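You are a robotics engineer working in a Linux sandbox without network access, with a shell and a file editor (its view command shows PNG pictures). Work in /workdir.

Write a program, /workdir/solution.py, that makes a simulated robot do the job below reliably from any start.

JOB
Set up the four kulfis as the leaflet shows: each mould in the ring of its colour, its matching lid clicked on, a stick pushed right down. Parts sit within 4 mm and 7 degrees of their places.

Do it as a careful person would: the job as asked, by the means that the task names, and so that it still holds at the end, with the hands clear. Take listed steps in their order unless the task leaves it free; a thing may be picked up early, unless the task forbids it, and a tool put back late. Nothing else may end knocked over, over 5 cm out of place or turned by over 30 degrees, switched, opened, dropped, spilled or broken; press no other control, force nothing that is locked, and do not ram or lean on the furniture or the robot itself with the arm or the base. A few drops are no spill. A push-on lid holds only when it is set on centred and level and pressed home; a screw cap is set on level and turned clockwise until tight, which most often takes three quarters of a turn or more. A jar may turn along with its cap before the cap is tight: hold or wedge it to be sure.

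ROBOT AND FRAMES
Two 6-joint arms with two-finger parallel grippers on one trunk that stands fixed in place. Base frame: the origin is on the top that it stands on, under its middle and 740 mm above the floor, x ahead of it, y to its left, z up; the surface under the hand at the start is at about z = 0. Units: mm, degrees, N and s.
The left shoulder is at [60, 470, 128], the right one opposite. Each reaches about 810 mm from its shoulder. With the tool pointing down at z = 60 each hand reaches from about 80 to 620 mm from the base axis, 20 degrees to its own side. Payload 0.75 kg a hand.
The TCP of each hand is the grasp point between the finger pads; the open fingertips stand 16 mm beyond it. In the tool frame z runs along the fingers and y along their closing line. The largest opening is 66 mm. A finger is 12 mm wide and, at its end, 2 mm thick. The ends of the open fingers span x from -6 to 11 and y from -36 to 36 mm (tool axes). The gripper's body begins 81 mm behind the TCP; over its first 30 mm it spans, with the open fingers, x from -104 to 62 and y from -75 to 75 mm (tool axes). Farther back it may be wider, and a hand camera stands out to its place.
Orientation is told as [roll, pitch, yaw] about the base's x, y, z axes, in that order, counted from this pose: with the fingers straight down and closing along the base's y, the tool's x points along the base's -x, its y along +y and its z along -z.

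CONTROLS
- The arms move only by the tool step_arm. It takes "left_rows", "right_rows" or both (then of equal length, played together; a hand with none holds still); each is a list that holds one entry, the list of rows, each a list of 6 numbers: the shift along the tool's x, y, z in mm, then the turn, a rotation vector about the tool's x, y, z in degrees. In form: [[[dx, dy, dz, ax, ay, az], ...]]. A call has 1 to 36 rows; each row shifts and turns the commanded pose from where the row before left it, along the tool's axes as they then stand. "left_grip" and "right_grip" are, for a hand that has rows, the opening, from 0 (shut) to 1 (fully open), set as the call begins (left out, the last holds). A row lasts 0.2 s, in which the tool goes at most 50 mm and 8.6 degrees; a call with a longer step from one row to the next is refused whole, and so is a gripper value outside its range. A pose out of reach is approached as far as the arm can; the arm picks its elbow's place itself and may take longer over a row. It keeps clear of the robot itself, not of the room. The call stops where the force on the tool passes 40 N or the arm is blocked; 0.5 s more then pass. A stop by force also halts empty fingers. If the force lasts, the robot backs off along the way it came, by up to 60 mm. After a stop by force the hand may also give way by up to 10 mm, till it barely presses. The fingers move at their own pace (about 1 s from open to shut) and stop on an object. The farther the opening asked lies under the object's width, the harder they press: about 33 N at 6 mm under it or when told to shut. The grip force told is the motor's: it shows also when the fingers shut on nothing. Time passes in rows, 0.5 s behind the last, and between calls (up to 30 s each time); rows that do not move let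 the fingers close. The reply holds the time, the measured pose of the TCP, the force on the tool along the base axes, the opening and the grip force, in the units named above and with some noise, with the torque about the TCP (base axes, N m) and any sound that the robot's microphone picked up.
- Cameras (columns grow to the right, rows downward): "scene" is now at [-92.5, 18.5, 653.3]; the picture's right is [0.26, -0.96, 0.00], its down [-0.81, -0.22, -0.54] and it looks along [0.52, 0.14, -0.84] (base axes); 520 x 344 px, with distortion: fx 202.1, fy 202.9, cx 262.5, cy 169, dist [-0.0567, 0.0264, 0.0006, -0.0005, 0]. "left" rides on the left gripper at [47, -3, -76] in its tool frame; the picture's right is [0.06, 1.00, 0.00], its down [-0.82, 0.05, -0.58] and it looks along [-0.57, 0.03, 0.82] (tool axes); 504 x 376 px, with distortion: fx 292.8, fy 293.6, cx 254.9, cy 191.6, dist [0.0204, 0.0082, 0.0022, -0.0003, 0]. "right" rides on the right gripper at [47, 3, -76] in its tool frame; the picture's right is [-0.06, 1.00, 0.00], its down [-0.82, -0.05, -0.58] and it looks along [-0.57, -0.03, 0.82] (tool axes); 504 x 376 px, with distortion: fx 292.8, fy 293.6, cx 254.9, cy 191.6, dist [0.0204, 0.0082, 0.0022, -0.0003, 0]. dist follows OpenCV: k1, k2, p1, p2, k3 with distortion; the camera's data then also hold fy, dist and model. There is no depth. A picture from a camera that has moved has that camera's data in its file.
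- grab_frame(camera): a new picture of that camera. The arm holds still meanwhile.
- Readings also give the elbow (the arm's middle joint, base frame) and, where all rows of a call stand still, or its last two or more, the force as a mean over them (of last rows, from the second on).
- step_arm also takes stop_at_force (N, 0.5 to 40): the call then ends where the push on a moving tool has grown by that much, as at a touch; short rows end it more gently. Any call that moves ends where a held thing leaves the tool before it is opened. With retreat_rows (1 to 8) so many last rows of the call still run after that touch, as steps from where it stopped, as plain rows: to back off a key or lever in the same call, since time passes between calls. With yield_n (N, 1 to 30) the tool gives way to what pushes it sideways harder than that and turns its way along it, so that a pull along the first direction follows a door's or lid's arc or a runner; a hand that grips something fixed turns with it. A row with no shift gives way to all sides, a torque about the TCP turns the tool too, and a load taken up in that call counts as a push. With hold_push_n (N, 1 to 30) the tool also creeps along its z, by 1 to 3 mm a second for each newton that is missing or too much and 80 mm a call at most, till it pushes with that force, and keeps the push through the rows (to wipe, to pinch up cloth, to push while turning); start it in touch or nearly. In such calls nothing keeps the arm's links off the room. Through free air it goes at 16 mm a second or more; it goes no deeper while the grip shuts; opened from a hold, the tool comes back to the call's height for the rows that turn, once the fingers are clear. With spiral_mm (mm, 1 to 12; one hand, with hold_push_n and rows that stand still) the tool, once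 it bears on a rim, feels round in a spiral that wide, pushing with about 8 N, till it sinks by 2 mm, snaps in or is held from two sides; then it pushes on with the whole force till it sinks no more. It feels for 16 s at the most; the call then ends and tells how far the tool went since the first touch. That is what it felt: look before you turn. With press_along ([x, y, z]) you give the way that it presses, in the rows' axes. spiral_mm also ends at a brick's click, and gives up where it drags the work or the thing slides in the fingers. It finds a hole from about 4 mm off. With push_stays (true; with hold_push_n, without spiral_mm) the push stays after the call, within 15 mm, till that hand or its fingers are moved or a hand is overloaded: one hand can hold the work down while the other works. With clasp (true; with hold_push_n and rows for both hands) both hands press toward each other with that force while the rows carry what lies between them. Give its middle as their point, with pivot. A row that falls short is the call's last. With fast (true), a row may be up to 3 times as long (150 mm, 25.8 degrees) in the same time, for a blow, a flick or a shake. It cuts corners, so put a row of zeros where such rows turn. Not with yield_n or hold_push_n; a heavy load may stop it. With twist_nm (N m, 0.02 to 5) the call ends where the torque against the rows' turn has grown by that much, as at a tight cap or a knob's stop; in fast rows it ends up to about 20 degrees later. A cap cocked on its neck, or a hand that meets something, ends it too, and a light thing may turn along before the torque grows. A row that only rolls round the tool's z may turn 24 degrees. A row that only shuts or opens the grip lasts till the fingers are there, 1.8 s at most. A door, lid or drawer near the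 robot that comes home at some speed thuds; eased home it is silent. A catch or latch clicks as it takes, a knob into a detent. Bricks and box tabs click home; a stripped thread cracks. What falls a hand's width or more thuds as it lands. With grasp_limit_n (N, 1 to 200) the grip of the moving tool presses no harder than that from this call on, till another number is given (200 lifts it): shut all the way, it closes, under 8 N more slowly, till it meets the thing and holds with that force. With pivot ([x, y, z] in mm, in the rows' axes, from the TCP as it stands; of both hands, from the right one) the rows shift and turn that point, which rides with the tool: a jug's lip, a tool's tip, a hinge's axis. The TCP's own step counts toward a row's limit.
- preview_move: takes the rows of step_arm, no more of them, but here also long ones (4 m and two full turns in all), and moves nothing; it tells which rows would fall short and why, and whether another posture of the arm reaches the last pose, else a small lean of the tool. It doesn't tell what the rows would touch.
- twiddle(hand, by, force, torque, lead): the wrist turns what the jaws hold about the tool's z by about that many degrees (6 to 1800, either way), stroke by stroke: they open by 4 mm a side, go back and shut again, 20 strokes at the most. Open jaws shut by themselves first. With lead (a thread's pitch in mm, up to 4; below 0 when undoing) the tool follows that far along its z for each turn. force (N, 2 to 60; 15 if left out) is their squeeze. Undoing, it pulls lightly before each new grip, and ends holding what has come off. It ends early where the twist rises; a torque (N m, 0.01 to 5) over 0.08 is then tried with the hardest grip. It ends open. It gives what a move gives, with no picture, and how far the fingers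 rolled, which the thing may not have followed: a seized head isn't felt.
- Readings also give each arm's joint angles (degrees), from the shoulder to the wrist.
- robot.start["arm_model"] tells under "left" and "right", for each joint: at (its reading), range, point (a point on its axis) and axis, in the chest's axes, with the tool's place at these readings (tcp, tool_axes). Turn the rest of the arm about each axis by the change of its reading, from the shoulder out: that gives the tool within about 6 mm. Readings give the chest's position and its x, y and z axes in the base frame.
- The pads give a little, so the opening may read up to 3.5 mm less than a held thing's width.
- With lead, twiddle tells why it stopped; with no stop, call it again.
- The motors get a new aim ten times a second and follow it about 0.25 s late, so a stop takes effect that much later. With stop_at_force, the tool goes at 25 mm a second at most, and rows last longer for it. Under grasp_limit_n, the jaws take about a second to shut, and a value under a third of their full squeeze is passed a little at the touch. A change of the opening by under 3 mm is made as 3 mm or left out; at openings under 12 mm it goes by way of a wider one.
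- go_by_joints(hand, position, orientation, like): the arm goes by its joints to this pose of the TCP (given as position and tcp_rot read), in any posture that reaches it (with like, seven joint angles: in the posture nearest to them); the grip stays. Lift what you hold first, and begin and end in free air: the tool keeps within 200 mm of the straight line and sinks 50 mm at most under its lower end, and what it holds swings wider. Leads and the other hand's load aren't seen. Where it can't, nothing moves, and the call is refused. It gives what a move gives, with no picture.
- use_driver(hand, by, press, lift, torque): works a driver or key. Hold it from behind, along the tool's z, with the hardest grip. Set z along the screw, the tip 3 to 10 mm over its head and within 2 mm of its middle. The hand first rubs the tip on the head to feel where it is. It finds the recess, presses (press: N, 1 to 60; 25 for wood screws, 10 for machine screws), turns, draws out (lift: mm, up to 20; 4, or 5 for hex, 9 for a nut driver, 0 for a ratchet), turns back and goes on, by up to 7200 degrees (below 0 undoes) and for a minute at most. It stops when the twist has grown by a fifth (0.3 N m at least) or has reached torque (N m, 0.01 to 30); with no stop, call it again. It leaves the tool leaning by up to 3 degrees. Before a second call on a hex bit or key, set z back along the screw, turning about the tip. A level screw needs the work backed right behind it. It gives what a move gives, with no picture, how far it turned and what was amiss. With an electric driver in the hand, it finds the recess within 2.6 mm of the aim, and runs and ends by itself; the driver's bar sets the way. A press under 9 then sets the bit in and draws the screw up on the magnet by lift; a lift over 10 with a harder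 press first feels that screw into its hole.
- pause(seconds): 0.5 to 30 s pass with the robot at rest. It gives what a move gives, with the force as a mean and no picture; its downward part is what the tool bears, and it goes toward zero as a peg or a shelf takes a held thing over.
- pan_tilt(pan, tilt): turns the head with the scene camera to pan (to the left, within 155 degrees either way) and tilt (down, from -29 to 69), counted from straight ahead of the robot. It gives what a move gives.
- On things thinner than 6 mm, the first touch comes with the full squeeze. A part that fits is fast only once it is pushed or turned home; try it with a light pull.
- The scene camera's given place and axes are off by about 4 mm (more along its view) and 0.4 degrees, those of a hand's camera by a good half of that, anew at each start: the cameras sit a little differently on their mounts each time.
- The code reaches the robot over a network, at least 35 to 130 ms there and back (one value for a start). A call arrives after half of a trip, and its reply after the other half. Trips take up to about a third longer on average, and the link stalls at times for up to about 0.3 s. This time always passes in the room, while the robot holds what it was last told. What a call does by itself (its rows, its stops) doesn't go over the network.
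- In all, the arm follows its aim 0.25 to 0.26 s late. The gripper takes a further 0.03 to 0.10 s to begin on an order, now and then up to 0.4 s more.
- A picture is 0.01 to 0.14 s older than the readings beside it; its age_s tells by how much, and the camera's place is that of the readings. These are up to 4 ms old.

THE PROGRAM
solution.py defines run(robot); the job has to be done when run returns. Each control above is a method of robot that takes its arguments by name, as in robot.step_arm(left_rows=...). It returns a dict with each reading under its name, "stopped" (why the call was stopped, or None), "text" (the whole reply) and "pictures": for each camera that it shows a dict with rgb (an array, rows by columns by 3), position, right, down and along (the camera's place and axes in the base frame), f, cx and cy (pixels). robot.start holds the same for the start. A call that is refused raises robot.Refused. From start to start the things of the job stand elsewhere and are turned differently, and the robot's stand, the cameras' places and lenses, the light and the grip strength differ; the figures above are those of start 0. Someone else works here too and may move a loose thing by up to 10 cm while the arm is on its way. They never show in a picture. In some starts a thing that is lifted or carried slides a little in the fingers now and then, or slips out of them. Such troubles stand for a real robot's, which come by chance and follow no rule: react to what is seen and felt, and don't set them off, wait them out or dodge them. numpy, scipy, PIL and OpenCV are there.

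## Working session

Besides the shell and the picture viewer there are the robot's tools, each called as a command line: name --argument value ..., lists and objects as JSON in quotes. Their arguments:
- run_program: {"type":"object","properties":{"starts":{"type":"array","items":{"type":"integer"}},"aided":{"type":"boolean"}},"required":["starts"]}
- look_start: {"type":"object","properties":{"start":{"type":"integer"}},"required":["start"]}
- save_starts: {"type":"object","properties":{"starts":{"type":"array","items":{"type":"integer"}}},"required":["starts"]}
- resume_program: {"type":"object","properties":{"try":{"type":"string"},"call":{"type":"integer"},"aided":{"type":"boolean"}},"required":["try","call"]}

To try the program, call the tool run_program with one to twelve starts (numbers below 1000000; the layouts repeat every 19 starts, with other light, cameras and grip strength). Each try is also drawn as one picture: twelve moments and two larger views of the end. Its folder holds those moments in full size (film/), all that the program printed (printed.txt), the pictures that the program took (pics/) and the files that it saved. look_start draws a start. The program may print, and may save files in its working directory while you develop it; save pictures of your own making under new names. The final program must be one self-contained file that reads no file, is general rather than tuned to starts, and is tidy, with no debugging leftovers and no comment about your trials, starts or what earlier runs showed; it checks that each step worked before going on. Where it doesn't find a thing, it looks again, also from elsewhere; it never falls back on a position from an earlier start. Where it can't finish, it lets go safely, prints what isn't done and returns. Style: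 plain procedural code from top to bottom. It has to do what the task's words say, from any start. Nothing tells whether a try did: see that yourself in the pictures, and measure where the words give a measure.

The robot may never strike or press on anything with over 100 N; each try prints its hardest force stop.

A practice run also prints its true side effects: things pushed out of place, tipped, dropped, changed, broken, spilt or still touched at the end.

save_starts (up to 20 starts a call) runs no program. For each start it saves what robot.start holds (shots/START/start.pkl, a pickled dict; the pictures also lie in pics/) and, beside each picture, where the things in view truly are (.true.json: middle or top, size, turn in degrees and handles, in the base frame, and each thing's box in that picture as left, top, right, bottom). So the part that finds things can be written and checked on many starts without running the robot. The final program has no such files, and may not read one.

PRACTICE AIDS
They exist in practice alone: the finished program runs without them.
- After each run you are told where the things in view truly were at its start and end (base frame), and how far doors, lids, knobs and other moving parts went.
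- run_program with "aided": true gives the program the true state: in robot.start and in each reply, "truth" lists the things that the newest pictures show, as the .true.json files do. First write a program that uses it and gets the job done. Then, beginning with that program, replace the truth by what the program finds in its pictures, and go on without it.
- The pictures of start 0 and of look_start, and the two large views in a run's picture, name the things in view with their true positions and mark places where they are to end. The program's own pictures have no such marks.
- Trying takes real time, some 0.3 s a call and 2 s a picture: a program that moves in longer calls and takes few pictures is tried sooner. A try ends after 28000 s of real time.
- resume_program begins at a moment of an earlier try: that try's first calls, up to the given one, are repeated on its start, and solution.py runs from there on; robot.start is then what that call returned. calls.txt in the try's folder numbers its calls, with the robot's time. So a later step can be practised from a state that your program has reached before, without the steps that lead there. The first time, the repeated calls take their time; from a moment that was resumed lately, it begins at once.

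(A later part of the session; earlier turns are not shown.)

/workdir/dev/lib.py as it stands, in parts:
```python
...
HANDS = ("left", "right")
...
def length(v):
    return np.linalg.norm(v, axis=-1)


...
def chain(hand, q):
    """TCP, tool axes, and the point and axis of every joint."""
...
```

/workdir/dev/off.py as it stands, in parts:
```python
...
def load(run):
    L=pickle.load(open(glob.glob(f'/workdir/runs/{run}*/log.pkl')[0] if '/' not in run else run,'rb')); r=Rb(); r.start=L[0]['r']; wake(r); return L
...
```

```bash
cd /workdir; cat src/p7_grasp.py; cat dev/devlog.py dev/t_full.py dev/t_drop.py
```

```text
# ---------------------------------------------------------------- planning grasps

def hold_of(part, tilt, by_waist=False):
    """A part in the frame of a hand whose fingers come down on it, tilted from its axis by so much."""
    lowest, depth, width = GRASP[part["kind"]][:3]
    axes = (about(1, -tilt) @ TOOL_DOWN).T
    corner, lead = 6 * abs(np.sin(np.radians(tilt))), depth * np.cos(np.radians(tilt))
    height = lowest + corner + lead
    if by_waist:
        height, width = WAIST[part["kind"]]
    elif part["kind"] == "lid" and abs(tilt) > 90:
        height, width = SKIRT_TOP - corner + lead, SKIRT_WIDTH
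    return dict(name=part["name"], kind=part["kind"], tint=part["tint"], width=width, axes=axes,
                foot=-UP * depth - axes[:, 2] * height)


def end_for_end(part):
    return dict(part, foot=part["foot"] + part["axes"][:, 2] * HEIGHT[part["kind"]], axes=part["axes"] * [-1, 1, -1])


def hand_at(hold, thing, azimuth):
    """The hand's pose when the part that it holds is where the thing is."""
    tool = thing["axes"] @ about(2, azimuth) @ hold["axes"].T
    return thing["foot"] - tool @ hold["foot"], tool


def finger_room(hand, q, gap, thing):
    """The room for the fingertips at these joint poses round a thing. They may touch the table beside a thing that
    lies flat, and shoulder a lying mould aside."""
    parts, tips = world["parts"], np.vstack(finger_pieces(gap)[:2])
    own = [name for name, part in parts.items() if name == thing["name"] or length((part["foot"] - thing["foot"])[:2]) < 8]
    rolling = [name for name, part in parts.items() if name[0] == "mould" and 60 < tilt_of(part) < 120]
    floor = min(body_of(thing)[:, 2].min(), BOARD_TOP) - (14 if thing["kind"] == "stick" else 3)
    room = clearance(hand, q, tips, own, floor, whole_arm=False).min()
    if rolling and room < 12:
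        room = min(8 + room / 3, clearance(hand, q, tips, own + rolling, floor, whole_arm=False).min())
    return room, own


def failed_near(hand, tip, tool):
    """A cost for hand poses like those in which this hand has had no luck."""
    return sum(5 * np.exp(-(length(tip - place) / 35) ** 2 - (length(turn_vector(tool @ axes.T)) / 35) ** 2)
               for place, axes in arms[hand]["failed"])


def best_azimuth(hand, hold, thing, taking, limit=30.0):
    """From which side the hand best takes a part that is where the thing is, or puts it there: cost and azimuth.
    The empty hand comes or goes along its fingers, the part from above."""
    azimuths, gap = np.arange(-180.0, 180.0, 7.5), hold["width"] + 9
    tip, tool = hand_at(hold, thing, azimuths)
    above = (tip[:, 2] + (tool[:, 2] @ BODY.T).min(1)) > BOARD_TOP + 6
    best = (limit, None)
    if above.any():
        shifts = 0, -tool[..., 2] * STAND_OFF, UP * (40.0 if taking else GRASP[hold["kind"]][3])
        q = np.stack([joints_for(hand, tip + shift, tool) for shift in shifts], 1)
        smooth = np.nan_to_num(np.abs(q - q[:, :1]).max((1, 2)), nan=99.0) < 45
        stretched = (np.maximum(62 - q[:, 0, 2], 0) / 14) ** 2
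        screening = 8 * np.maximum(-tool[..., 2] @ unit((shoulder(OTHER[hand]) - thing["foot"]) * [1, 1, 0]), 0) ** 2
        lean = np.abs(tool[:, 2, 1]) * lies_flat(thing)
        costs = strain(q).max(1) + stretched + screening * (not taking) + failed_near(hand, tip, tool) + (lean / 0.1) ** 2
        costs = np.where(smooth & above & (lean < 0.27) & (joint_margin(q).min(1) > 2), costs, np.inf)
        for i in np.argsort(costs):
            if costs[i] >= best[0]:
                break
            tight, own = finger_room(hand, q[i, :2], gap, thing)
            wide = clearance(hand, q[i], np.vstack([BODY, *finger_pieces(gap)[2:]]), own).min() if tight > 1 else 0.0
            cost = costs[i] + (max(12 - tight, 0) / 4) ** 2 + (max(24 - wide, 0) / 8) ** 2
            if wide > 5 and cost < best[0]:
                best = (cost, azimuths[i])
    return best if best[1] is not None else (np.inf, None)


def tilt_costs(hand, part, thing, taking, wanted=0.0, by_waist=False):
    """What it costs to take or put the part at the thing's place, for each tilt whose wanted cost is finite."""
    return np.array([best_azimuth(hand, hold_of(part, tilt, by_waist), thing, taking)[0] if np.isfinite(cost) else np.inf
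                     for tilt, cost in zip(TILTS, np.broadcast_to(wanted, TILTS.shape))])


def bare_spots(part):
    """Places where the table is bare and has room around it, best first."""
    picture = world["overview"]
    x, y = np.meshgrid(np.arange(150.0, 420.0, 20.0), np.arange(-360.0, 560.0, 20.0))
    spots = np.c_[x.ravel(), y.ravel(), np.zeros(x.size)]
    patch = spots[:, None] + np.vstack([spokes(12) * r for r in (20, 40, 55)])
    light = sample(cv2.GaussianBlur(picture["rgb"], (0, 0), 0.8), project(picture, patch)).min((1, 2))
    room = np.min([distance_to(thing, spots + UP * 25) for thing in obstacles([part["name"]])], 0)
    cost = np.maximum(130 - room, 0) + length(spots - (part["foot"] + world["stand"]["foot"]) / 2) / 6
    cost[(light < 0.6 * np.percentile(light, 90)) | (room < 60)] = np.inf
    found = [dict(kind="ring", foot=spots[i], axes=np.eye(3), score=-cost[i]) for i in np.flatnonzero(cost < np.inf)]
    return [spot["foot"] for spot in best_apart(found, 4, 110)]


def stopovers(part):
    """Poses in which the part could be left on the bare table."""
    rests = [(0.0, np.eye(3))] if part["kind"] != "stick" else []
    if part["kind"] == "lid":
        rests.append((HEIGHT["lid"], about(1, 180)))
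    else:
        slope, height = (83.5, 15.5) if part["kind"] == "mould" else (90.0, 3.0)
        rests += [(height, about(2, yaw) @ about(1, slope)) for yaw in range(0, 360, 45)]
    return [dict(part, foot=spot + UP * height - axes[:, 2] * [1, 1, 0] * HEIGHT[part["kind"]] / 2, axes=axes)
            for spot in bare_spots(part) for height, axes in rests]


def meeting_poses(part, taker):
    """Poses in mid-air in which the part's top points toward the hand that is to take it over."""
    return [dict(part, foot=np.array([x, 0.0, 230.0]), axes=about(2, yaw - 90 * MIRROR[taker]) @ about(1, slope))
            for x in (250, 340) for yaw in (-30, 0, 30) for slope in (65, 90, 115)]


def plan_meeting(giver, hold, put):
    """Where the giver best offers what it holds to the other hand, to which each tilt costs put at the goal.
    Returns the cost, the giver's joint pose and the taker's tilt."""
    arm, taker, best = arms[giver], OTHER[giver], (np.inf, None, None)
    held, arm["held"] = arm["held"], None
    for offered in meeting_poses(hold, taker):
        given = end_for_end(offered) if hold["kind"] == "stick" else offered
        cost, azimuth = best_azimuth(giver, hold, given, True)
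        if cost + put.min() < best[0]:
            q = joints_for(giver, *hand_at(hold, given, azimuth))
            arm.update(planned=[q], offering=True)
            costs = cost + put + tilt_costs(taker, hold, offered, True, within(cost + put, best[0]))
            arm.update(planned=[], offering=False)
            best = min(best, (costs.min(), q, TILTS[costs.argmin()]), key=lambda option: option[0])
    arm["held"] = held
    return best


def put_costs(hand, goal):
    """What each tilt of the grasp costs at the goal."""
    wanted = np.where(np.abs(TILTS) <= 90, (TILTS / 50) ** 2, np.inf)
    return wanted + tilt_costs(hand, goal, goal, False, wanted)


def within(costs, limit):
    return np.where(costs < limit, costs, np.inf)


def plan_route(part, goal, may_relay):
    """How to take a part and where to bring it: to its goal if one grasp can do that well, else to the other hand
    or to a bare spot from which it can be taken on. None if there is no way."""
    kind, fallen = part["kind"], tilt_of(part) > 45
    put = {hand: put_costs(hand, goal) for hand in HANDS}
    ends = [part, end_for_end(part)] if lies_flat(part) else [part]
    grasps = [dict(hand=hand, part=end, by_waist=False, costs=tilt_costs(hand, end, end, True))
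              for hand in HANDS for end in ends]
    routes = []

    def consider(grasp, costs, to, stop=None):
        hold = hold_of(part, TILTS[costs.argmin()], grasp["by_waist"])
        routes.append(dict(grasp, cost=costs.min(), hold=hold, to=to, stop=stop))

    def cheapest():
        return min(routes, key=lambda route: route["cost"])

    for grasp in grasps:
        consider(grasp, grasp["costs"] + put[grasp["hand"]], "seat")
    if cheapest()["cost"] > 2 * RELAY_COST and not may_relay:
        return None
    if kind == "stick" or kind == "lid" and tilt_of(part) > 75:
        awkward = (TILTS / 60) ** 2 if kind == "stick" else np.where(np.abs(TILTS) > 120, 0.0, np.inf)
        for grasp in grasps:
            consider(grasp, grasp["costs"] + awkward + min(put[OTHER[grasp["hand"]]].min(), 20) + HAND_OVER_COST, "other hand")
    if fallen and kind in WAIST and cheapest()["cost"] > 2 * RELAY_COST:
        grasps += [dict(hand=hand, part=part, by_waist=True, costs=tilt_costs(hand, part, part, True, by_waist=True) + 3)
                   for hand in HANDS]
    for stop in stopovers(part) if (fallen or kind != "stick") and cheapest()["cost"] > 1.5 * RELAY_COST else ():
        firsts = [within(grasp["costs"] + RELAY_COST, cheapest()["cost"]) for grasp in grasps]
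        firsts = [first + tilt_costs(grasp["hand"], part, stop, False, first, grasp["by_waist"])
                  for grasp, first in zip(grasps, firsts)]
        left = min(cheapest()["cost"], 99.0) - np.min(firsts)
        onward = min((put[h] + tilt_costs(h, part, stop, True, within(put[h], left))).min() for h in HANDS)
        for grasp, first in zip(grasps, firsts):
            consider(grasp, first + min(onward, 2 * HAND_OVER_COST if kind == "stick" else np.inf), "table", stop)
    best = cheapest()
    say('route', part['name'], part['foot'], 'tilt %.0f' % tilt_of(part), '%.1f' % best['cost'], best['hand'], round(np.degrees(np.arctan2(best['hold']['axes'][0, 2], -best['hold']['axes'][2, 2]))), 'waist' * best['by_waist'], best['to'], best['stop'] and (best['stop']['foot'], round(tilt_of(best['stop']))))
    return best if best["cost"] < np.inf else None


def plan_nudge(part):
    """How shut fingertips can best drag a part that can't be taken toward more room: the hand, its pose on top of the
    part, and the way. None if no hand gets there."""
    name, body = part["name"], body_of(part)
    middle = part["foot"] + part["axes"][:, 2] * HEIGHT[part["kind"]] * 0.6
    top = np.r_[middle[:2], body[length((body - middle)[:, :2]) < 16, 2].max()]

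    def room(way):
        moved = body + way * NUDGE
        stretch = min(length(moved.mean(0) - shoulder(hand)) for hand in HANDS) - 520
        return min(leaflet_room(moved).min(), *(distance_to(thing, moved).min() for thing in obstacles([name]))) - max(stretch, 0)

    yaw, lean, roll = (g.ravel() for g in np.meshgrid(np.arange(0, 360, 30), (0, 15, 30), np.arange(0, 360, 30)))
    tools = about(2, yaw) @ about(1, -lean) @ about(2, roll - yaw) @ TOOL_DOWN
    options = []
    for rank, way in enumerate(sorted(spokes(12), key=room, reverse=True)[:4]):
        tip = top - way * 8
        for hand in HANDS:
            q = np.stack([joints_for(hand, tip + shift, tools) for shift in (UP * STAND_OFF, 0, way * NUDGE)], 1)
            costs = strain(q).max(1) + lean / 15 + failed_near(hand, tip, tools) + 2 * rank
            options += [(costs[i], hand, q[i], tip, tools[i], way) for i in np.flatnonzero(joint_margin(q).min(1) > 2)]
    for _, hand, q, tip, tool, way in sorted(options, key=lambda option: option[0]):
        if np.abs(q - q[1]).max() < 45 and clearance(hand, q, hand_points(0.0), [name], floor=-9.0).min() > 4:
            return hand, tip, tool, way
    return None





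import pickle, time, builtins
LOGFILE = open('log.txt', 'w') if __name__ != 'lib' else None
def note(*a): builtins.print(*a, file=LOGFILE, flush=True)
np.set_printoptions(precision=2, suppress=True, linewidth=190)
LOG = []
SNAPS = []
def spy(robot):
    class Spy:
        Refused = robot.Refused
        start = robot.start
        def __getattr__(self, name):
            f = getattr(robot, name)
            def call(**kw):
                r = f(**kw)
                extra = {k: v for k, v in r.items() if k not in robot.start and 'allow' not in k and 'mean force' not in k and 'so far' not in k and k not in ('taken', 'truth')}
                if r.get('stopped') or extra: note('   !! #%d' % len(LOG), name, r.get('stopped'), extra)
                if 'truth' in r: world['truth'] = r['truth']
                LOG.append(dict(call=name, kw=kw, r={k: v for k, v in r.items() if k != 'text'}, parts=dict(world['parts']), stand=world['stand'], world={k: (v.copy() if k in ('home', 'white') else v) for k, v in world.items() if k not in ('robot', 'reply', 'parts', 'stand', 'truth', 'overview')},
                                arms={h: {k: (v.copy() if hasattr(v, 'copy') else v) for k, v in arms[h].items()} for h in arms}))
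                return r
            return call
    LOG.append(dict(call='start', r=robot.start))
    return Spy()
def dump():
    LOG[0]['overview'] = world.get('overview')
    pickle.dump(LOG, open('log.pkl', 'wb'))
def say(*a):
    note('#%d t%.0f' % (len(LOG) - 1, world['reply']['time']), *a)
def thing(name):
    return [t for t in world['robot'].start['truth'] if t['name'] == name][0]
NAMES = dict(mango='yellow', pistachio='green', rose='pink', chocolate='brown')
def true_parts(truth):
    out = {}; n = 0
    for t in truth:
        w = t['name'].split()
        if w[-1] not in ('mould', 'lid', 'stick'): continue
        kind = w[-1]; tint = NAMES.get(w[0], w[0]) if kind != 'stick' else 'wood'
        axes = about(2, t['yaw']) @ about(1, t['tilt'])
        name = (kind, tint) if kind != 'stick' else (kind, n); n += kind == 'stick'
        out[name] = dict(kind=kind, tint=tint, axes=axes, foot=np.array(t['centre']) - axes[:, 2] * HEIGHT[kind] / 2, t=t)
    return out

def restore(robot, run, call):
    """state just before call + 1 of an earlier try"""
    L = pickle.load(open(f'/workdir/runs/{run}/log.pkl', 'rb')); e = L[call + 1]
    world.clear(); world.update(e['world'], robot=spy(robot), parts=dict(e['parts']), stand=e['stand'], overview=L[0]['overview'], reply=L[call]['r'])
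    for h in HANDS: arms[h] = e['arms'][h]
    LOG[:] = [dict(x, r={k: v for k, v in x['r'].items() if k != 'pictures'}) if i else x for i, x in enumerate(L[:call + 1])]
_run = run
def run(robot):
    try: _run(spy(robot))
    finally: dump()

# dev test: parts are let go in mid-carry
_send, _run = send, run
DROPPED, DROP_P = set(), dict(mould=0.6, lid=0.6, stick=0.85)
def send(hand, commands, **options):
    arm = arms[hand]; held = arm['held']
    if held and not options and len(commands) > 6 and held['name'] not in DROPPED and length(np.diff(chain(hand, np.array(commands))[0], axis=0)).max() > 20:
        DROPPED.add(held['name'])
        if RNG.random() < DROP_P[held['kind']]:
            k = int(RNG.integers(3, min(len(commands) - 1, 10)))
            if not _send(hand, commands[:k]): return False
            say('DROP', held['name'], 'row', k, 'of', len(commands), in_base(hand)['foot'], 'tilt %.0f' % tilt_of(in_base(hand)))
            _send(hand, commands[k:k + 3], **{hand + '_grip': 1.0})
            take_readings(world['robot'].pause(seconds=1.5))
            _send(hand, [arm['command']] * 2, **{hand + '_grip': 0.0}); arm['gap'] = 0.0
            return False
    return _send(hand, commands, **options)
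_sweep = sweep
def sweep(names, around=None):
    ok = _sweep(names, around)
    if around is not None:
        p = world['parts'].get(names[0])
        say('FOUND' if ok else 'NOTFOUND', names[0], *((p['foot'] + p['axes'][:, 2] * HEIGHT[p['kind']] / 2, 'tilt %.0f' % tilt_of(p), '%.2f' % p['support'], p['seen']) if p else ()),
            'true', [(t['t']['centre'], t['t']['tilt']) for k, t in true_parts(world.get('truth', [])).items() if k == names[0] and k[0] != 'stick' or k[0] == names[0][0] == 'stick' and t['t']['tilt'] > 8])
    return ok
_deliver, TRIES = deliver, {}
def deliver(name, colour, may_relay):
    below = dict(lid='mould', stick='lid').get(name[0])
    TRIES[name[0], colour] = TRIES.get((name[0], colour), 0) + 1
    if below and (below, colour) not in world['done']: return True
    if TRIES[name[0], colour] > 5:
        say('GIVEUP', name, colour); return True
    return _deliver(name, colour, may_relay)
def run(robot):
    global RNG
    RNG = np.random.default_rng(int(abs(robot.start['left_position'][0]) * 10))
    try: _run(spy(robot))
    finally: dump()
```

```bash
cd /workdir; ls runs | tr '\n' ' '; for r in runs/013* runs/015*; do echo $r $(grep -c '!!' $r/log.txt) $(grep '!!' $r/log.txt | grep -v "step_arm None {'heard'" | wc -l); done; grep -h '!!' runs/013*/log.txt runs/015*/log.txt | grep -v "step_arm None {'heard'" | cut -c1-200 | head -40
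```

```text
002_start1 003_start0 004_start13 004_start2 005_start13 005_start2 006_start13 007_start13 008_start0 008_start16 008_start6 008_start8 009_start0 009_start1 009_start10 009_start11 009_start2 009_start3 009_start4 009_start5 009_start6 009_start7 009_start8 009_start9 010_start7 010_start9 011_start7 011_start9 012_start0 012_start16 012_start7 012_start8 013_start0 013_start1 013_start13 013_start16 013_start17 013_start18 013_start2 013_start3 013_start4 013_start5 013_start7 013_start8 014_start0 014_start10 014_start11 014_start15 014_start17 014_start3 014_start6 014_start9 015_start0 015_start1 015_start10 015_start11 015_start12 015_start14 015_start15 015_start17 015_start18 015_start3 015_start6 015_start9 016_start18 017_start3 018_start17 019_start18 020_start18 021_start18 022_start3 023_start17 024_start6 025_start1 026_start18 runs/013_start0 4 0
runs/013_start1 4 0
runs/013_start13 4 0
runs/013_start16 4 0
runs/013_start17 0 0
runs/013_start18 4 0
runs/013_start2 4 0
runs/013_start3 1 1
runs/013_start4 4 0
runs/013_start5 4 0
runs/013_start7 4 0
runs/013_start8 4 0
runs/015_start0 12 2
runs/015_start1 10 0
runs/015_start10 15 2
runs/015_start11 9 0
runs/015_start12 11 0
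runs/015_start14 12 1
runs/015_start15 13 1
runs/015_start17 11 0
runs/015_start18 12 1
runs/015_start3 10 1
runs/015_start6 10 1
runs/015_start9 9 0
   !! #103 step_arm stopped in row 9 (left hand): the held thing left the tool; the commanded pose is now the measured one {'heard': 'thud', 'stopped in row 9 (left hand)': 'the held thing left the to
   !! #572 step_arm stopped in row 7 (right hand): the held thing left the tool; the commanded pose is now the measured one {'stopped in row 7 (right hand)': 'the held thing left the tool; the command
   !! #593 step_arm stopped in row 5 (right hand): the held thing left the tool; the commanded pose is now the measured one {'stopped in row 5 (right hand)': 'the held thing left the tool; the command
   !! #151 step_arm stopped in row 6 (left hand): the held thing left the tool; the commanded pose is now the measured one {'stopped in row 6 (left hand)': 'the held thing left the tool; the commanded
   !! #328 step_arm stopped in row 5 (right hand): the held thing left the tool; the commanded pose is now the measured one {'heard': 'thud', 'stopped in row 5 (right hand)': 'the held thing left the 
   !! #356 step_arm stopped in row 8 (right hand): the held thing left the tool; the commanded pose is now the measured one {'heard': 'thud', 'stopped in row 8 (right hand)': 'the held thing left the 
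   !! #639 pause None {'heard': 'thud'}
   !! #210 step_arm stopped in row 9 (right hand): the held thing left the tool; the commanded pose is now the measured one {'heard': 'thud', 'stopped in row 9 (right hand)': 'the held thing left the 
   !! #492 pause None {'heard': 'thud'}
   !! #399 step_arm stopped in row 5 (left hand): the held thing left the tool; the commanded pose is now the measured one {'stopped in row 5 (left hand)': 'the held thing left the tool; the commanded
```

```bash
cd /workdir; head -40 runs/025*/log.txt | cut -c1-220; cat src/p3_vision.py
```

```text
#507 t0 RESUME 015_start1 507
#507 t0 ===== ('stick', 3) pink
#511 t891   heights [(array([528.27, -40.51,   7.59]), array([479.25,  63.51,   6.62]), np.float64(0.33), 165), (array([494.08, -48.62,  42.19]), array([487.34,  58.73,   1.5 ]), np.float64(0.87), 167)]
#511 t891 route ('stick', 3) [487.34  58.73   1.5 ] tilt 69 21.4 right 50 waist table (array([129.34, 180.66,   3.  ]), 90)
#514 t897   pick look 50.0 [-0.02 -0.23  0.01] tilt 69.3 0.95 73
#516 t899   pick look 18.0 [-0.46  0.2   0.  ] tilt 69.3 0.92 64
#519 t902    touch 3.0 [-0.56 -0.27 -1.55] F [4.9 4.8 0.2]
#520 t904    touch 6.0 [-1.76 -1.3  -8.13] F [-1.4 -1.6  0.2]
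#521 t905    touch 9.0 [-1.01 -0.68 -8.43] F [-4.1 -5.2  0.4]
#522 t906    touch 12.0 [ -0.66  -0.39 -13.84] F [1.3 0.6 3.7]
#524 t908   gripped 2.1 [ -4.28   0.   -13.69]
#528 t920    touch 3.0 [-0.48 -2.16 -2.85] F [ 0.2 -0.3  1. ]
#529 t920    touch 6.0 [-0.4  -1.67 -5.34] F [0.5 0.7 0.5]
#530 t921    touch 9.0 [-0.73 -2.51 -7.9 ] F [ 0.4 -0.3  1.1]
#531 t922    touch 12.0 [ -0.47  -1.88 -11.28] F [ 0.2 -0.3  3. ]
#532 t923    touch 15.0 [ -0.57  -1.8  -11.28] F [-0.2 -0.9  4.6]
#532 t923 LOST ('stick', 3) 1.5
#533 t925 ===== ('stick', 3) pink
   !! #535 step_arm None {'heard': 'thud'}
#550 t958   heights [(array([ 116.94, -142.44,    3.02]), array([169.98, -40.41,   1.61]), np.float64(0.59), 249), (array([ 116.93, -142.43,    3.04]), array([169.97, -40.4 ,   1.58]), np.float64(0.58), 249)]
#550 t958 route ('stick', 3) [169.98 -40.41   1.61] tilt 89 5.2 right -70  seat None
#553 t965   pick look 50.0 [-0.97  0.59  0.01] tilt 90.7 0.79 42
#555 t966   pick look 18.0 [ 1.31 -0.09  0.02] tilt 90.7 0.95 42
#558 t970    touch 3.0 [-0.26 -0.9  -2.  ] F [-1.  -2.9 -0.1]
#559 t970    touch 6.0 [-0.36 -0.56 -5.25] F [-0.7 -3.1 -0.2]
#560 t971    touch 9.0 [-0.   -0.22 -8.6 ] F [-0.2 -1.8  0.8]
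#561 t972    touch 12.0 [-0.51 -0.64 -9.78] F [-0.2 -0.1  0.7]
#562 t973    touch 15.0 [ -0.42  -0.76 -12.98] F [-1.1 -0.2  5.8]
#564 t975   gripped 4.5 [-2.87  0.    5.54]
#568 t987   anchor ('lid', 'pink') [ 1.93  0.14 -0.09] 0.8429319371727748 135 sight [-0.35 -0.76 -0.54] 192
#568 t987   held [-3.48  3.12  3.39] [ 0.04 -1.21] 0.93 55
#568 t987   joint [-4.31  3.58  4.37] [ 0.03 -1.23] 0.91
#571 t993   anchor ('lid', 'pink') [ 1.63  0.23 -0.26] 0.8691099476439791 135 sight [ 0.52 -0.71 -0.47] 188
#571 t993   held [ 4.26 -3.22 -4.64] [0.07 0.78] 0.96 73
#571 t993   joint [ 3.87 -2.1  -4.58] [0.09 0.8 ] 0.91
#576 t999    down 100 [-0.26 -0.28 98.53] F [1.2 1.3 1.1]
#577 t1000    down 96 [ 0.19 -0.42 92.02] F [0.7 2.  1.6]
#578 t1001    down 91 [-0.67  0.1  90.03] F [-0.7 -3.3 -0.1]
#579 t1003    down 70 [ 0.03 -0.31 70.03] F [0.  0.9 1.3]
#580 t1005    down 45 [-0.09 -0.47 45.82] F [ 0.9 -0.7  1. ]
# ---------------------------------------------------------------- pictures

def camera_pose(hand, q):
    arm = arms[hand]
    tcp, tool = chain(hand, q + arm["zero"])[:2]
    return tcp + tool @ arm["mount"][0], tool @ arm["mount"][1]


def project(picture, points):
    """Pixels of base-frame points; what lies behind the lens falls far outside the picture."""
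    p = (points - picture["eye"]) @ picture["axes"]
    depth = np.maximum(p[..., 2], 1.0)
    x, y = p[..., 0] / depth, p[..., 1] / depth
    k1, k2, p1, p2 = picture["dist"][:4]
    r = np.minimum(x * x + y * y, 3.0)
    stretch = 1 + r * (k1 + r * k2)
    return np.stack([picture["f"] * (x * stretch + 2 * p1 * x * y + p2 * (r + 2 * x * x)) + picture["cx"],
                     picture["fy"] * (y * stretch + 2 * p2 * x * y + p1 * (r + 2 * y * y)) + picture["cy"]], -1)


def sample(image, pixels):
    """The image between its pixels; zero outside it."""
    flat = pixels.reshape(-1, 2).astype(np.float32)
    block = np.resize(flat, (len(flat) // 1000 + 1, 1000, 2))
    values = cv2.remap(image, block, None, cv2.INTER_LINEAR).reshape((-1,) + image.shape[2:])
    return values[:len(flat)].reshape(pixels.shape[:-1] + image.shape[2:])


def white_of(rgb):
    """The camera's colour cast, from the brighter half of a picture, which is table and paper."""
    pixels = rgb.reshape(-1, 3) + 2.0
    least = pixels.min(1)
    bright = pixels[(least >= np.percentile(least, 55)) & (pixels.max(1) < 250)]
    return np.exp(np.median(np.log(bright / bright[:, 1:2]), 0)) if len(bright) else np.ones(3)


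def tint_maps(rgb, white):
    level = np.log(cv2.GaussianBlur(rgb, (0, 0), 0.6) / white.astype(np.float32) + 6)
    u, v = level[..., 0] - level[..., 1], level[..., 2] - level[..., 1]
    hue, strength = np.degrees(np.arctan2(v, u)), np.hypot(u, v)
    return {name: np.clip((width - np.abs(hue - middle)) / 6, 0, 1) * np.clip(2 * strength / least - 1.5, 0, 1)
            for name, (middle, width, least) in TINTS.items()}


def blank(area, picture, points):
    """Clear the part of the area that the hull of the points covers in the picture."""
    ahead = points[(points - picture["eye"]) @ picture["axes"][:, 2] > 8]
    if len(ahead) > 2:
        cv2.fillConvexPoly(area, cv2.convexHull(project(picture, ahead).astype(np.int32)), 0)


def open_area(picture):
    """1 where the picture is not hidden by fingers; those that offer a part lie behind it."""
    area = np.ones(picture["rgb"].shape[:2], np.float32)
    for hand in HANDS:
        tip, tool = hand_pose(hand)
        for finger in () if arms[hand]["offering"] else finger_pieces(arms[hand]["gap"]):
            blank(area, picture, tip + finger @ tool.T)
    return cv2.erode(area, np.ones((5, 5)), borderValue=0)


def develop(camera, shot):
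    picture = {key: shot[key] for key in LENS}
    picture.update(camera=camera, rgb=np.asarray(shot["rgb"], np.float32))
    if camera in HANDS:
        picture.update(q=arms[camera]["q"], gap=arms[camera]["gap"])
        picture["eye"], picture["axes"] = camera_pose(camera, picture["q"])
    else:
        picture["eye"] = np.array(shot["position"], float)
        picture["axes"] = turn(turn_vector(np.array([shot["right"], shot["down"], shot["along"]]).T))
    casts = world["white"].setdefault(camera, [])
    casts.append(white_of(picture["rgb"]))
    picture["tint"] = tint_maps(picture["rgb"], np.median(casts, 0))
    picture["open"] = open_area(picture)
    return picture


def take_picture(camera):
    return develop(camera, world["robot"].grab_frame(camera=camera)["pictures"][camera])


# ---------------------------------------------------------------- fitting outlines to pictures

def outline(kind, eye):
    """The edges of a part seen from eye, in its own frame: points, their directions, the way into the part's
    face, and whether that face is coloured against something else."""
    corners = np.array(PROFILES[kind], float)
    steps = np.diff(corners[:, :2], axis=0)
    normals = unit(steps[:, ::-1] * [1, -1])
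    radial = spokes(48)
    around = np.cross(UP, radial)
    edges = []
    for i in range(1, len(corners) - 1):
        if corners[i, 0] < OUTSIDE[kind] and (corners[i, 1] > PIVOT[kind]) != (eye[2] > PIVOT[kind]):
            continue
        points = radial * corners[i, 0] + UP * corners[i, 1]
        facing = [(unit(eye - points) * (radial * normals[j, 0] + UP * normals[j, 1])).sum(1) for j in (i - 1, i)]
        bulges = normals[i - 1] @ steps[i] < 0
        for face, way, mine, other in ((i - 1, -1, *facing), (i, 1, *facing[::-1])):
            painted, other_painted = corners[face, 2], corners[face - way, 2]
            owns_crease = corners[i, 3] > 0 and (painted, way) > (other_painted, -way)
            keep = (mine > 0.12) & np.where(other > 0.12, owns_crease, bulges)
            inward = way * unit(radial * steps[face, 0] + UP * steps[face, 1])
            coloured = painted * np.maximum(other <= 0.12, 1 - other_painted) * (corners[i, 0] > OUTSIDE[kind])
            edges.append(np.c_[points, around, inward, coloured][keep][::int(1 + 12 / (corners[i, 0] + 1))])
    for i in np.flatnonzero(steps[:, 1] > 5):
        count = int(steps[i, 1] / 3)
        r, z = (corners[i, :2] + steps[i] * (np.arange(count)[:, None] + 0.5) / count).T
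        cosine = (r[0] - normals[i, 1] / normals[i, 0] * (eye[2] - z[0])) / max(length(eye[:2]), 1e-6)
        for side in (-1, 1) * bool(abs(cosine) < 0.9 and r[0] > OUTSIDE[kind]):
            out = about(2, np.degrees(np.arctan2(eye[1], eye[0]) + side * np.arccos(cosine)))[:, 0]
            rest = np.r_[unit(out * steps[i, 0] + UP * steps[i, 1]), -out, corners[i, 2]]
            edges.append(np.c_[r[:, None] * out + z[:, None] * UP, np.tile(rest, (count, 1))])
    return np.vstack(edges)


def edges_of(thing, picture):
    """The edges of a part or of the stand's rings in the base frame, as (colour, edges) groups."""
    foot, axes = thing["foot"], thing["axes"]
    if thing["kind"] == "stand":
        radial = spokes(48)
        groups = [(colour, np.c_[ring_offset(colour) + UP * STAND_TOP + radial * r, np.cross(UP, radial),
                                 radial * way, np.ones(48)])
                  for colour in COLOURS for r, way in ((RING_OUTER, -1), (RING_INNER, 1))]
    elif thing["kind"] == "fingers":
        lines = [np.c_[np.linspace(a, b, 12) + [0, picture["gap"] / 2, 0], np.tile(np.r_[unit(b - a), way, 0], (12, 1))]
                 for a, b, way in FINGERTIP_EDGES]
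        groups = [("wood", np.vstack(lines) * np.r_[[1, side, 1] * 3, 1]) for side in (-1, 1)]
    else:
        groups = [(thing["tint"], outline(thing["kind"], (picture["eye"] - foot) @ axes))]
    placed = [(tint, np.c_[foot + e[:, :3] @ axes.T, e[:, 3:6] @ axes.T, e[:, 6:9] @ axes.T, e[:, 9]])
              for tint, e in groups]
    return [(tint, e[e[:, 2] > thing.get("hidden below", -50)]) for tint, e in placed]


def ring_offset(colour):
    return np.array([(COLOURS.index(colour) - 1.5) * RING_PITCH, 0.0, 0.0])


def hidden(points, eye, others):
    """Which points have one of the other things between them and the eye."""
    rays = points[:, None] + unit(eye - points)[:, None] * np.arange(2.0, 170.0, 6.0)[:, None]
    blocked = np.zeros(len(points), bool)
    for other in others if len(points) else ():
        if distance_to(other, rays[len(rays) // 2]).min() < 130:
            blocked |= (distance_to(other, rays) < -0.3).any(1)
    return blocked


def measure_edges(picture, tint, edges, reach):
    """Look for each edge within reach pixels. For those in view: the point, how its pixel moves across the edge
    as the point moves, how far off the edge was found, and how sure that is (0 if none was found)."""
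    pixels = project(picture, edges[:, :3])
    along = unit(project(picture, edges[:, :3] + edges[:, 3:6] * 0.1) - pixels)
    across = along[:, ::-1] * [1, -1]
    across *= -np.sign((across * (project(picture, edges[:, :3] + edges[:, 6:9] * 0.1) - pixels)).sum(1))[:, None]
    shown = np.all([sample(picture["open"], pixels + across * s) > 0.9 for s in (-2, 2)], 0)
    points, painted, pixels, across = edges[shown, :3], edges[shown, 9] > 0, pixels[shown], across[shown]
    offsets = np.arange(-reach - 3, reach + 3.1, 0.5)
    line = pixels[:, None] + across[:, None] * offsets[:, None]
    rgb, colour = sample(picture["rgb"], line), sample(picture["tint"][tint], line)
    contrast = length(rgb[:, 8:-4] - rgb[:, 4:-8])
    drop = np.maximum(colour[:, :-12], colour[:, 2:-10]) - np.minimum(colour[:, 12:], colour[:, 10:-2])
    free = sample(picture["open"], line[:, 6:-6]) > 0.9
    strength = np.where(painted[:, None], np.clip(drop * 2 - 0.4, 0, 1), 1) * contrast * free
    best = (strength * (1 - 0.5 * (offsets[6:-6] / (reach + 0.5)) ** 2)).argmax(1)
    row = np.arange(len(points))
    window = rgb[row[:, None], best[:, None] + np.arange(2, 11)]
    step = window[:, -1] - window[:, 0]
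    share = ((window - window[:, :1]) * step[:, None]).sum(2) / np.maximum((step * step).sum(1), 1)[:, None]
    found = offsets[6 + best] + (0.5 - np.clip(share, 0, 1)).sum(1) * 0.5
    sure = np.clip(strength[row, best] / np.where(painted, 20, 30) - 0.35, 0, 1) * np.where(painted, 1, 0.5)
    slope = np.stack([((project(picture, points + nudge * 0.1) - pixels) * across).sum(1) * 10
                      for nudge in np.eye(3)], 1)
    return points, slope, found, sure, painted


def fit(thing, pictures, spread, reaches=(9, 6, 4, 2, 2), others=()):
    """The thing moved so that its outline lies on the edges in the pictures. spread tells how far it may shift and
    turn (3 + 3, base axes). The result tells its support (the share of its edges that were found) and covariance."""
    fitted = dict(thing, support=0.0, seen=0, covariance=np.diag(np.square(spread)))
    prior = np.diag(1 / np.square(spread))
    middle = UP * PIVOT[thing["kind"]]
    for reach in reaches:
        found = [measure_edges(picture, tint, edges[~hidden(edges[:, :3], picture["eye"], others)], reach)
                 for picture in pictures for tint, edges in edges_of(fitted, picture)]
        points, slope, off, sure, painted = (np.concatenate(column) for column in zip(*found))
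        if (sure > 0).sum() < 12:
            return dict(thing, support=0.0, seen=len(sure), covariance=np.diag(np.square(spread)))
        centre = fitted["foot"] + fitted["axes"] @ middle
        slope = np.c_[slope, np.radians(np.cross(points - centre, slope))]
        gone = np.r_[centre - thing["foot"] - thing["axes"] @ middle, turn_vector(fitted["axes"] @ thing["axes"].T)]
        change = np.zeros(6)
        for scale in np.geomspace(max(reach / 2.5, 0.6), max(reach / 8, 0.35), 5):
            weight = sure / (1 + ((off - slope @ change) / scale) ** 2) / (scale + 0.3) ** 2
            information = slope.T @ (slope * weight[:, None]) + prior
            change = np.linalg.solve(information, slope.T @ (weight * off) - prior @ gone)
        axes = turn(change[3:]) @ fitted["axes"]
        on_edge = (sure > 0.1) & (np.abs(off - slope @ change) < 1.0)
        fitted.update(foot=centre + change[:3] - axes @ middle, axes=axes, seen=len(sure),
                      covariance=np.linalg.inv(information), support=np.average(on_edge, weights=0.5 + 0.5 * painted))
    return fitted


# ---------------------------------------------------------------- searching pictures

def pattern(kind):
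    """Sample points on and around a part: place, outward normal (zero: always counts), +1 coloured or -1 not."""
    def band(radius, height, sign, normal_up=None, count=12):
        radial = spokes(count)
        normal = radial if normal_up is None else np.tile(UP * normal_up, (count, 1))
        return np.c_[radial * radius + UP * height, normal, np.full(count, sign)]

    if kind == "mould":
        return np.vstack([band(20.6, 58, 1, count=20), band(10, 78, 1, 1, 3), band(18.5, 40, -1), band(22.5, 74, -1),
                          band(31, 62, -1, 0, 6)])
    if kind == "lid":
        return np.vstack([band(22, 12, 1, 0), band(13, 12, 1, 0, 6), band(35, 8, -1, 0, 16)])
    if kind == "ring":
        return np.vstack([band(26, 0, 1, 0), band(35, 0, -1, 0, 6), band(13, 0, -1, 0, 3)])
    if kind == "disc":
        return np.vstack([band(7, 0, 1, 0, 6), band(21, 0, -1, 0, 6)])
    heights = np.linspace(32, 111, 7)
    return np.vstack([band(0, z, 1, 0, 1) for z in heights] + [band(8, z, -1, 0, 5) for z in heights[::3]]
                     + [band(0, z, -1, 0, 1) for z in (122, 125, 128, 132)])


def match(picture, tint, samples, feet, axes):
    """For each pose, how well a colour pattern agrees with the picture (1 at best)."""
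    points = feet[:, None] + samples[:, :3] @ np.swapaxes(axes, -1, -2)
    normals = samples[:, 3:6] @ np.swapaxes(axes, -1, -2)
    facing = ((picture["eye"] - points) * normals).sum(-1) >= 0.2 * length(picture["eye"] - feet)[:, None] * length(normals)
    pixels = project(picture, points)
    counts = facing * sample(picture["open"], pixels)
    colour = sample(picture["tint"][tint], pixels) * counts
    on, off = samples[:, 6] > 0, samples[:, 6] < 0
    enough = np.maximum(counts[:, on].sum(1), 0.7 * facing[:, on].sum(1) + 0.5)
    return colour[:, on].sum(1) / enough - colour[:, off].sum(1) / (counts[:, off].sum(1) + 0.5)


def table_cells(picture, tint, height, spacing, around, sight_range=np.inf):
    """Places on a level grid over the table that have this colour within around mm of them in the picture."""
    x, y = np.meshgrid(np.arange(70, 660, spacing), np.arange(-640, 740, spacing))
    cells = np.c_[x.ravel(), y.ravel(), np.full(x.size, height)]
    colour = (picture["tint"][tint] * picture["open"] > 0.4).astype(np.uint8)
    apart = cv2.distanceTransform(1 - colour, cv2.DIST_L2, 3)
    pixels, away = project(picture, cells), length(cells - picture["eye"])
    near = sample(apart, pixels) * away / picture["f"] < around
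    cells = cells[near & (away < sight_range) & (sample(np.ones_like(apart), pixels) > 0.9)]
    rays = np.linspace(cells, picture["eye"], 12)
    return cells if world["leaflet"] is KEEP_OUT else cells[(leaflet_room(rays) > -10).all(0)]


def best_apart(candidates, count, apart):
    """The best-scoring candidates that lie at least apart mm from each other."""
    kept = []
    for candidate in sorted(candidates, key=lambda c: -c["score"]):
        if len(kept) < count and all(length(middle_of(candidate) - middle_of(k)) > apart for k in kept):
            kept.append(candidate)
    return kept


def middle_of(thing):
    return thing["foot"] + thing["axes"][:, 2] * PIVOT[thing["kind"]]


def search_stand(picture):
    """The stand pose whose four rings agree best with the picture."""
    best = dict(name="stand", kind="stand", score=0.0)
    rings, level, yaws = pattern("ring"), np.eye(3), about(2, np.arange(0, 360, 2.0))
    for colour in COLOURS[:3]:
        cells = table_cells(picture, colour, STAND_TOP, 3, RING_OUTER)
        scores = match(picture, colour, rings, cells, level)
        found = [dict(kind="ring", foot=cells[i], axes=level, score=scores[i]) for i in np.argsort(-scores)[:300]]
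        for ring in best_apart(found, 4, 15):
            middles = ring["foot"] - yaws @ ring_offset(colour)
            total = np.mean([match(picture, c, rings, middles + yaws @ ring_offset(c), level) for c in COLOURS], 0)
            if total.max() > best["score"]:
                best.update(score=total.max(), foot=middles[total.argmax()] * [1, 1, 0], axes=yaws[total.argmax()])
    return best


def search_leaflet(picture):
    """The leaflet, found by the row of lids that it shows; its foot is the middle of its lower edge."""
    x, y = np.meshgrid(np.arange(400.0, 640.0, 3.0), np.arange(-300.0, 500.0, 3.0))
    feet, axes = np.c_[x.ravel(), y.ravel(), np.zeros(x.size)], about(1, -LEAFLET_SLOPE)
    scores = np.mean([match(picture, colour, pattern("disc"), feet + axes @ disc, axes)
                      for colour, disc in zip(COLOURS, LEAFLET_DISCS)], 0)
    return dict(foot=feet[scores.argmax()], half=LEAFLET_HALF) if scores.max() > 0.5 else KEEP_OUT


def leaflet_room(points):
    """How far points lie before or beside the leaflet."""
    leaflet = world["leaflet"]
    p = points - leaflet["foot"]
    return np.maximum(p @ about(1, -LEAFLET_SLOPE)[:, 2] - 3, np.abs(p[..., 1]) - leaflet["half"])


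def resting_poses(kind, fallen):
    """The ways a loose part can rest, in groups of (height of its middle, axes): those on the table and those on the
    stand. Only a fallen part has the odd ones."""
    def leaning(height, slope, step, turns=360):
        return [(height, about(2, yaw) @ about(1, slope)) for yaw in range(0, turns, step)]

    usual = [[(floor + PIVOT[kind], np.eye(3)) for floor in (0.0, BOARD_TOP)[kind != "mould":]]]
    if kind == "mould":
        usual.append(leaning(25.0, 84, 12, 180))
        odd = [leaning(26.0, 180, 360)]
        on_stand = [leaning(25.0 + STAND_TOP, 84, 12, 180), leaning(100.0, 0, 360), leaning(65.0, 0, 360),
                    leaning(67.0, COCKED, 60)]
    elif kind == "lid":
        odd = [leaning(13.0, 180, 360) + leaning(15.0, 155, 45), leaning(28.0, 60, 30) + leaning(28.0, 120, 30)]
        on_stand = [leaning(STAND_TOP + 12, 0, 360), leaning(70.0, 40, 45) + leaning(92.0, 10, 90)]
    else:
        odd, on_stand = [leaning(6.0, 90, 4, 180)], [leaning(STAND_TOP + 3, 90, 4, 180)]
    return usual + odd * fallen, on_stand * fallen


def search(picture, kind, tint, count, fallen):
    """The likeliest poses of a loose part in the picture. A lying mould is offered both ways round."""
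    samples, guesses = pattern(kind), []
    spacing, around = (2.0, 1.5) if kind == "stick" else (4.0, 5.0)
    on_table, on_stand = resting_poses(kind, fallen)
    for poses, near in [(poses, np.inf) for poses in on_table] + [(poses, 10.0) for poses in on_stand]:
        found, cells = [], {z: table_cells(picture, tint, z, spacing, around, SIGHT_RANGE) for z in dict(poses)}
        for height, axes in poses:
            feet = cells[height][distance_to(world["stand"], cells[height] * [1, 1, 0]) < near] - axes[:, 2] * PIVOT[kind]
            scores = match(picture, tint, samples, feet, axes)
            found += [dict(kind=kind, tint=tint, foot=feet[i], axes=axes, score=scores[i])
                      for i in np.argsort(-scores)[:60] if scores[i] > 0.25]
        guesses += best_apart(found, count, 25)
    flipped = [dict(guess, axes=about(2, 180) @ guess["axes"],
                    foot=middle_of(guess) - about(2, 180) @ guess["axes"][:, 2] * PIVOT[kind])
               for guess in guesses if kind == "mould" and abs(guess["axes"][2, 2]) < 0.5]
    return guesses + flipped
```

```bash
cd /workdir; ./py - <<'E'
import pickle, glob, numpy as np
from lib import *
import lib
np.set_printoptions(precision=2, suppress=True)
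for f in sorted(glob.glob('runs/015_start*/log.pkl'))[:6]:
    L = pickle.load(open(f,'rb'))
    b = np.array([[e['arms'][h]['bias'] for h in HANDS] for e in L[1:]])
    offs=[]
    for e in L[2:]:
        for h in HANDS:
            a=e['arms'][h]
            offs.append(length(chain(h,a['command'])[0]-chain(h,a['q'])[0]))
    print(f, np.abs(b).max((0,1)), np.percentile(offs,[50,90,99,100]))
E
```

```text
runs/015_start0/log.pkl [0.55 0.64 2.24 1.36 1.08 1.75] [ 8.17 15.67 27.83 42.98]
runs/015_start1/log.pkl [0.34 0.75 1.16 0.68 0.69 0.88] [ 7.25 15.81 30.18 38.09]
runs/015_start10/log.pkl [0.44 1.04 1.38 1.53 0.64 1.33] [ 4.57 13.02 24.92 37.53]
runs/015_start11/log.pkl [0.46 0.75 1.13 1.07 0.66 1.31] [ 7.66 19.34 30.44 41.24]
runs/015_start12/log.pkl [0.46 0.78 0.72 1.15 1.4  1.69] [ 8.06 13.96 23.26 30.89]
runs/015_start14/log.pkl [0.43 0.86 1.85 1.22 1.14 1.03] [ 7.52 12.5  27.71 36.07]
```

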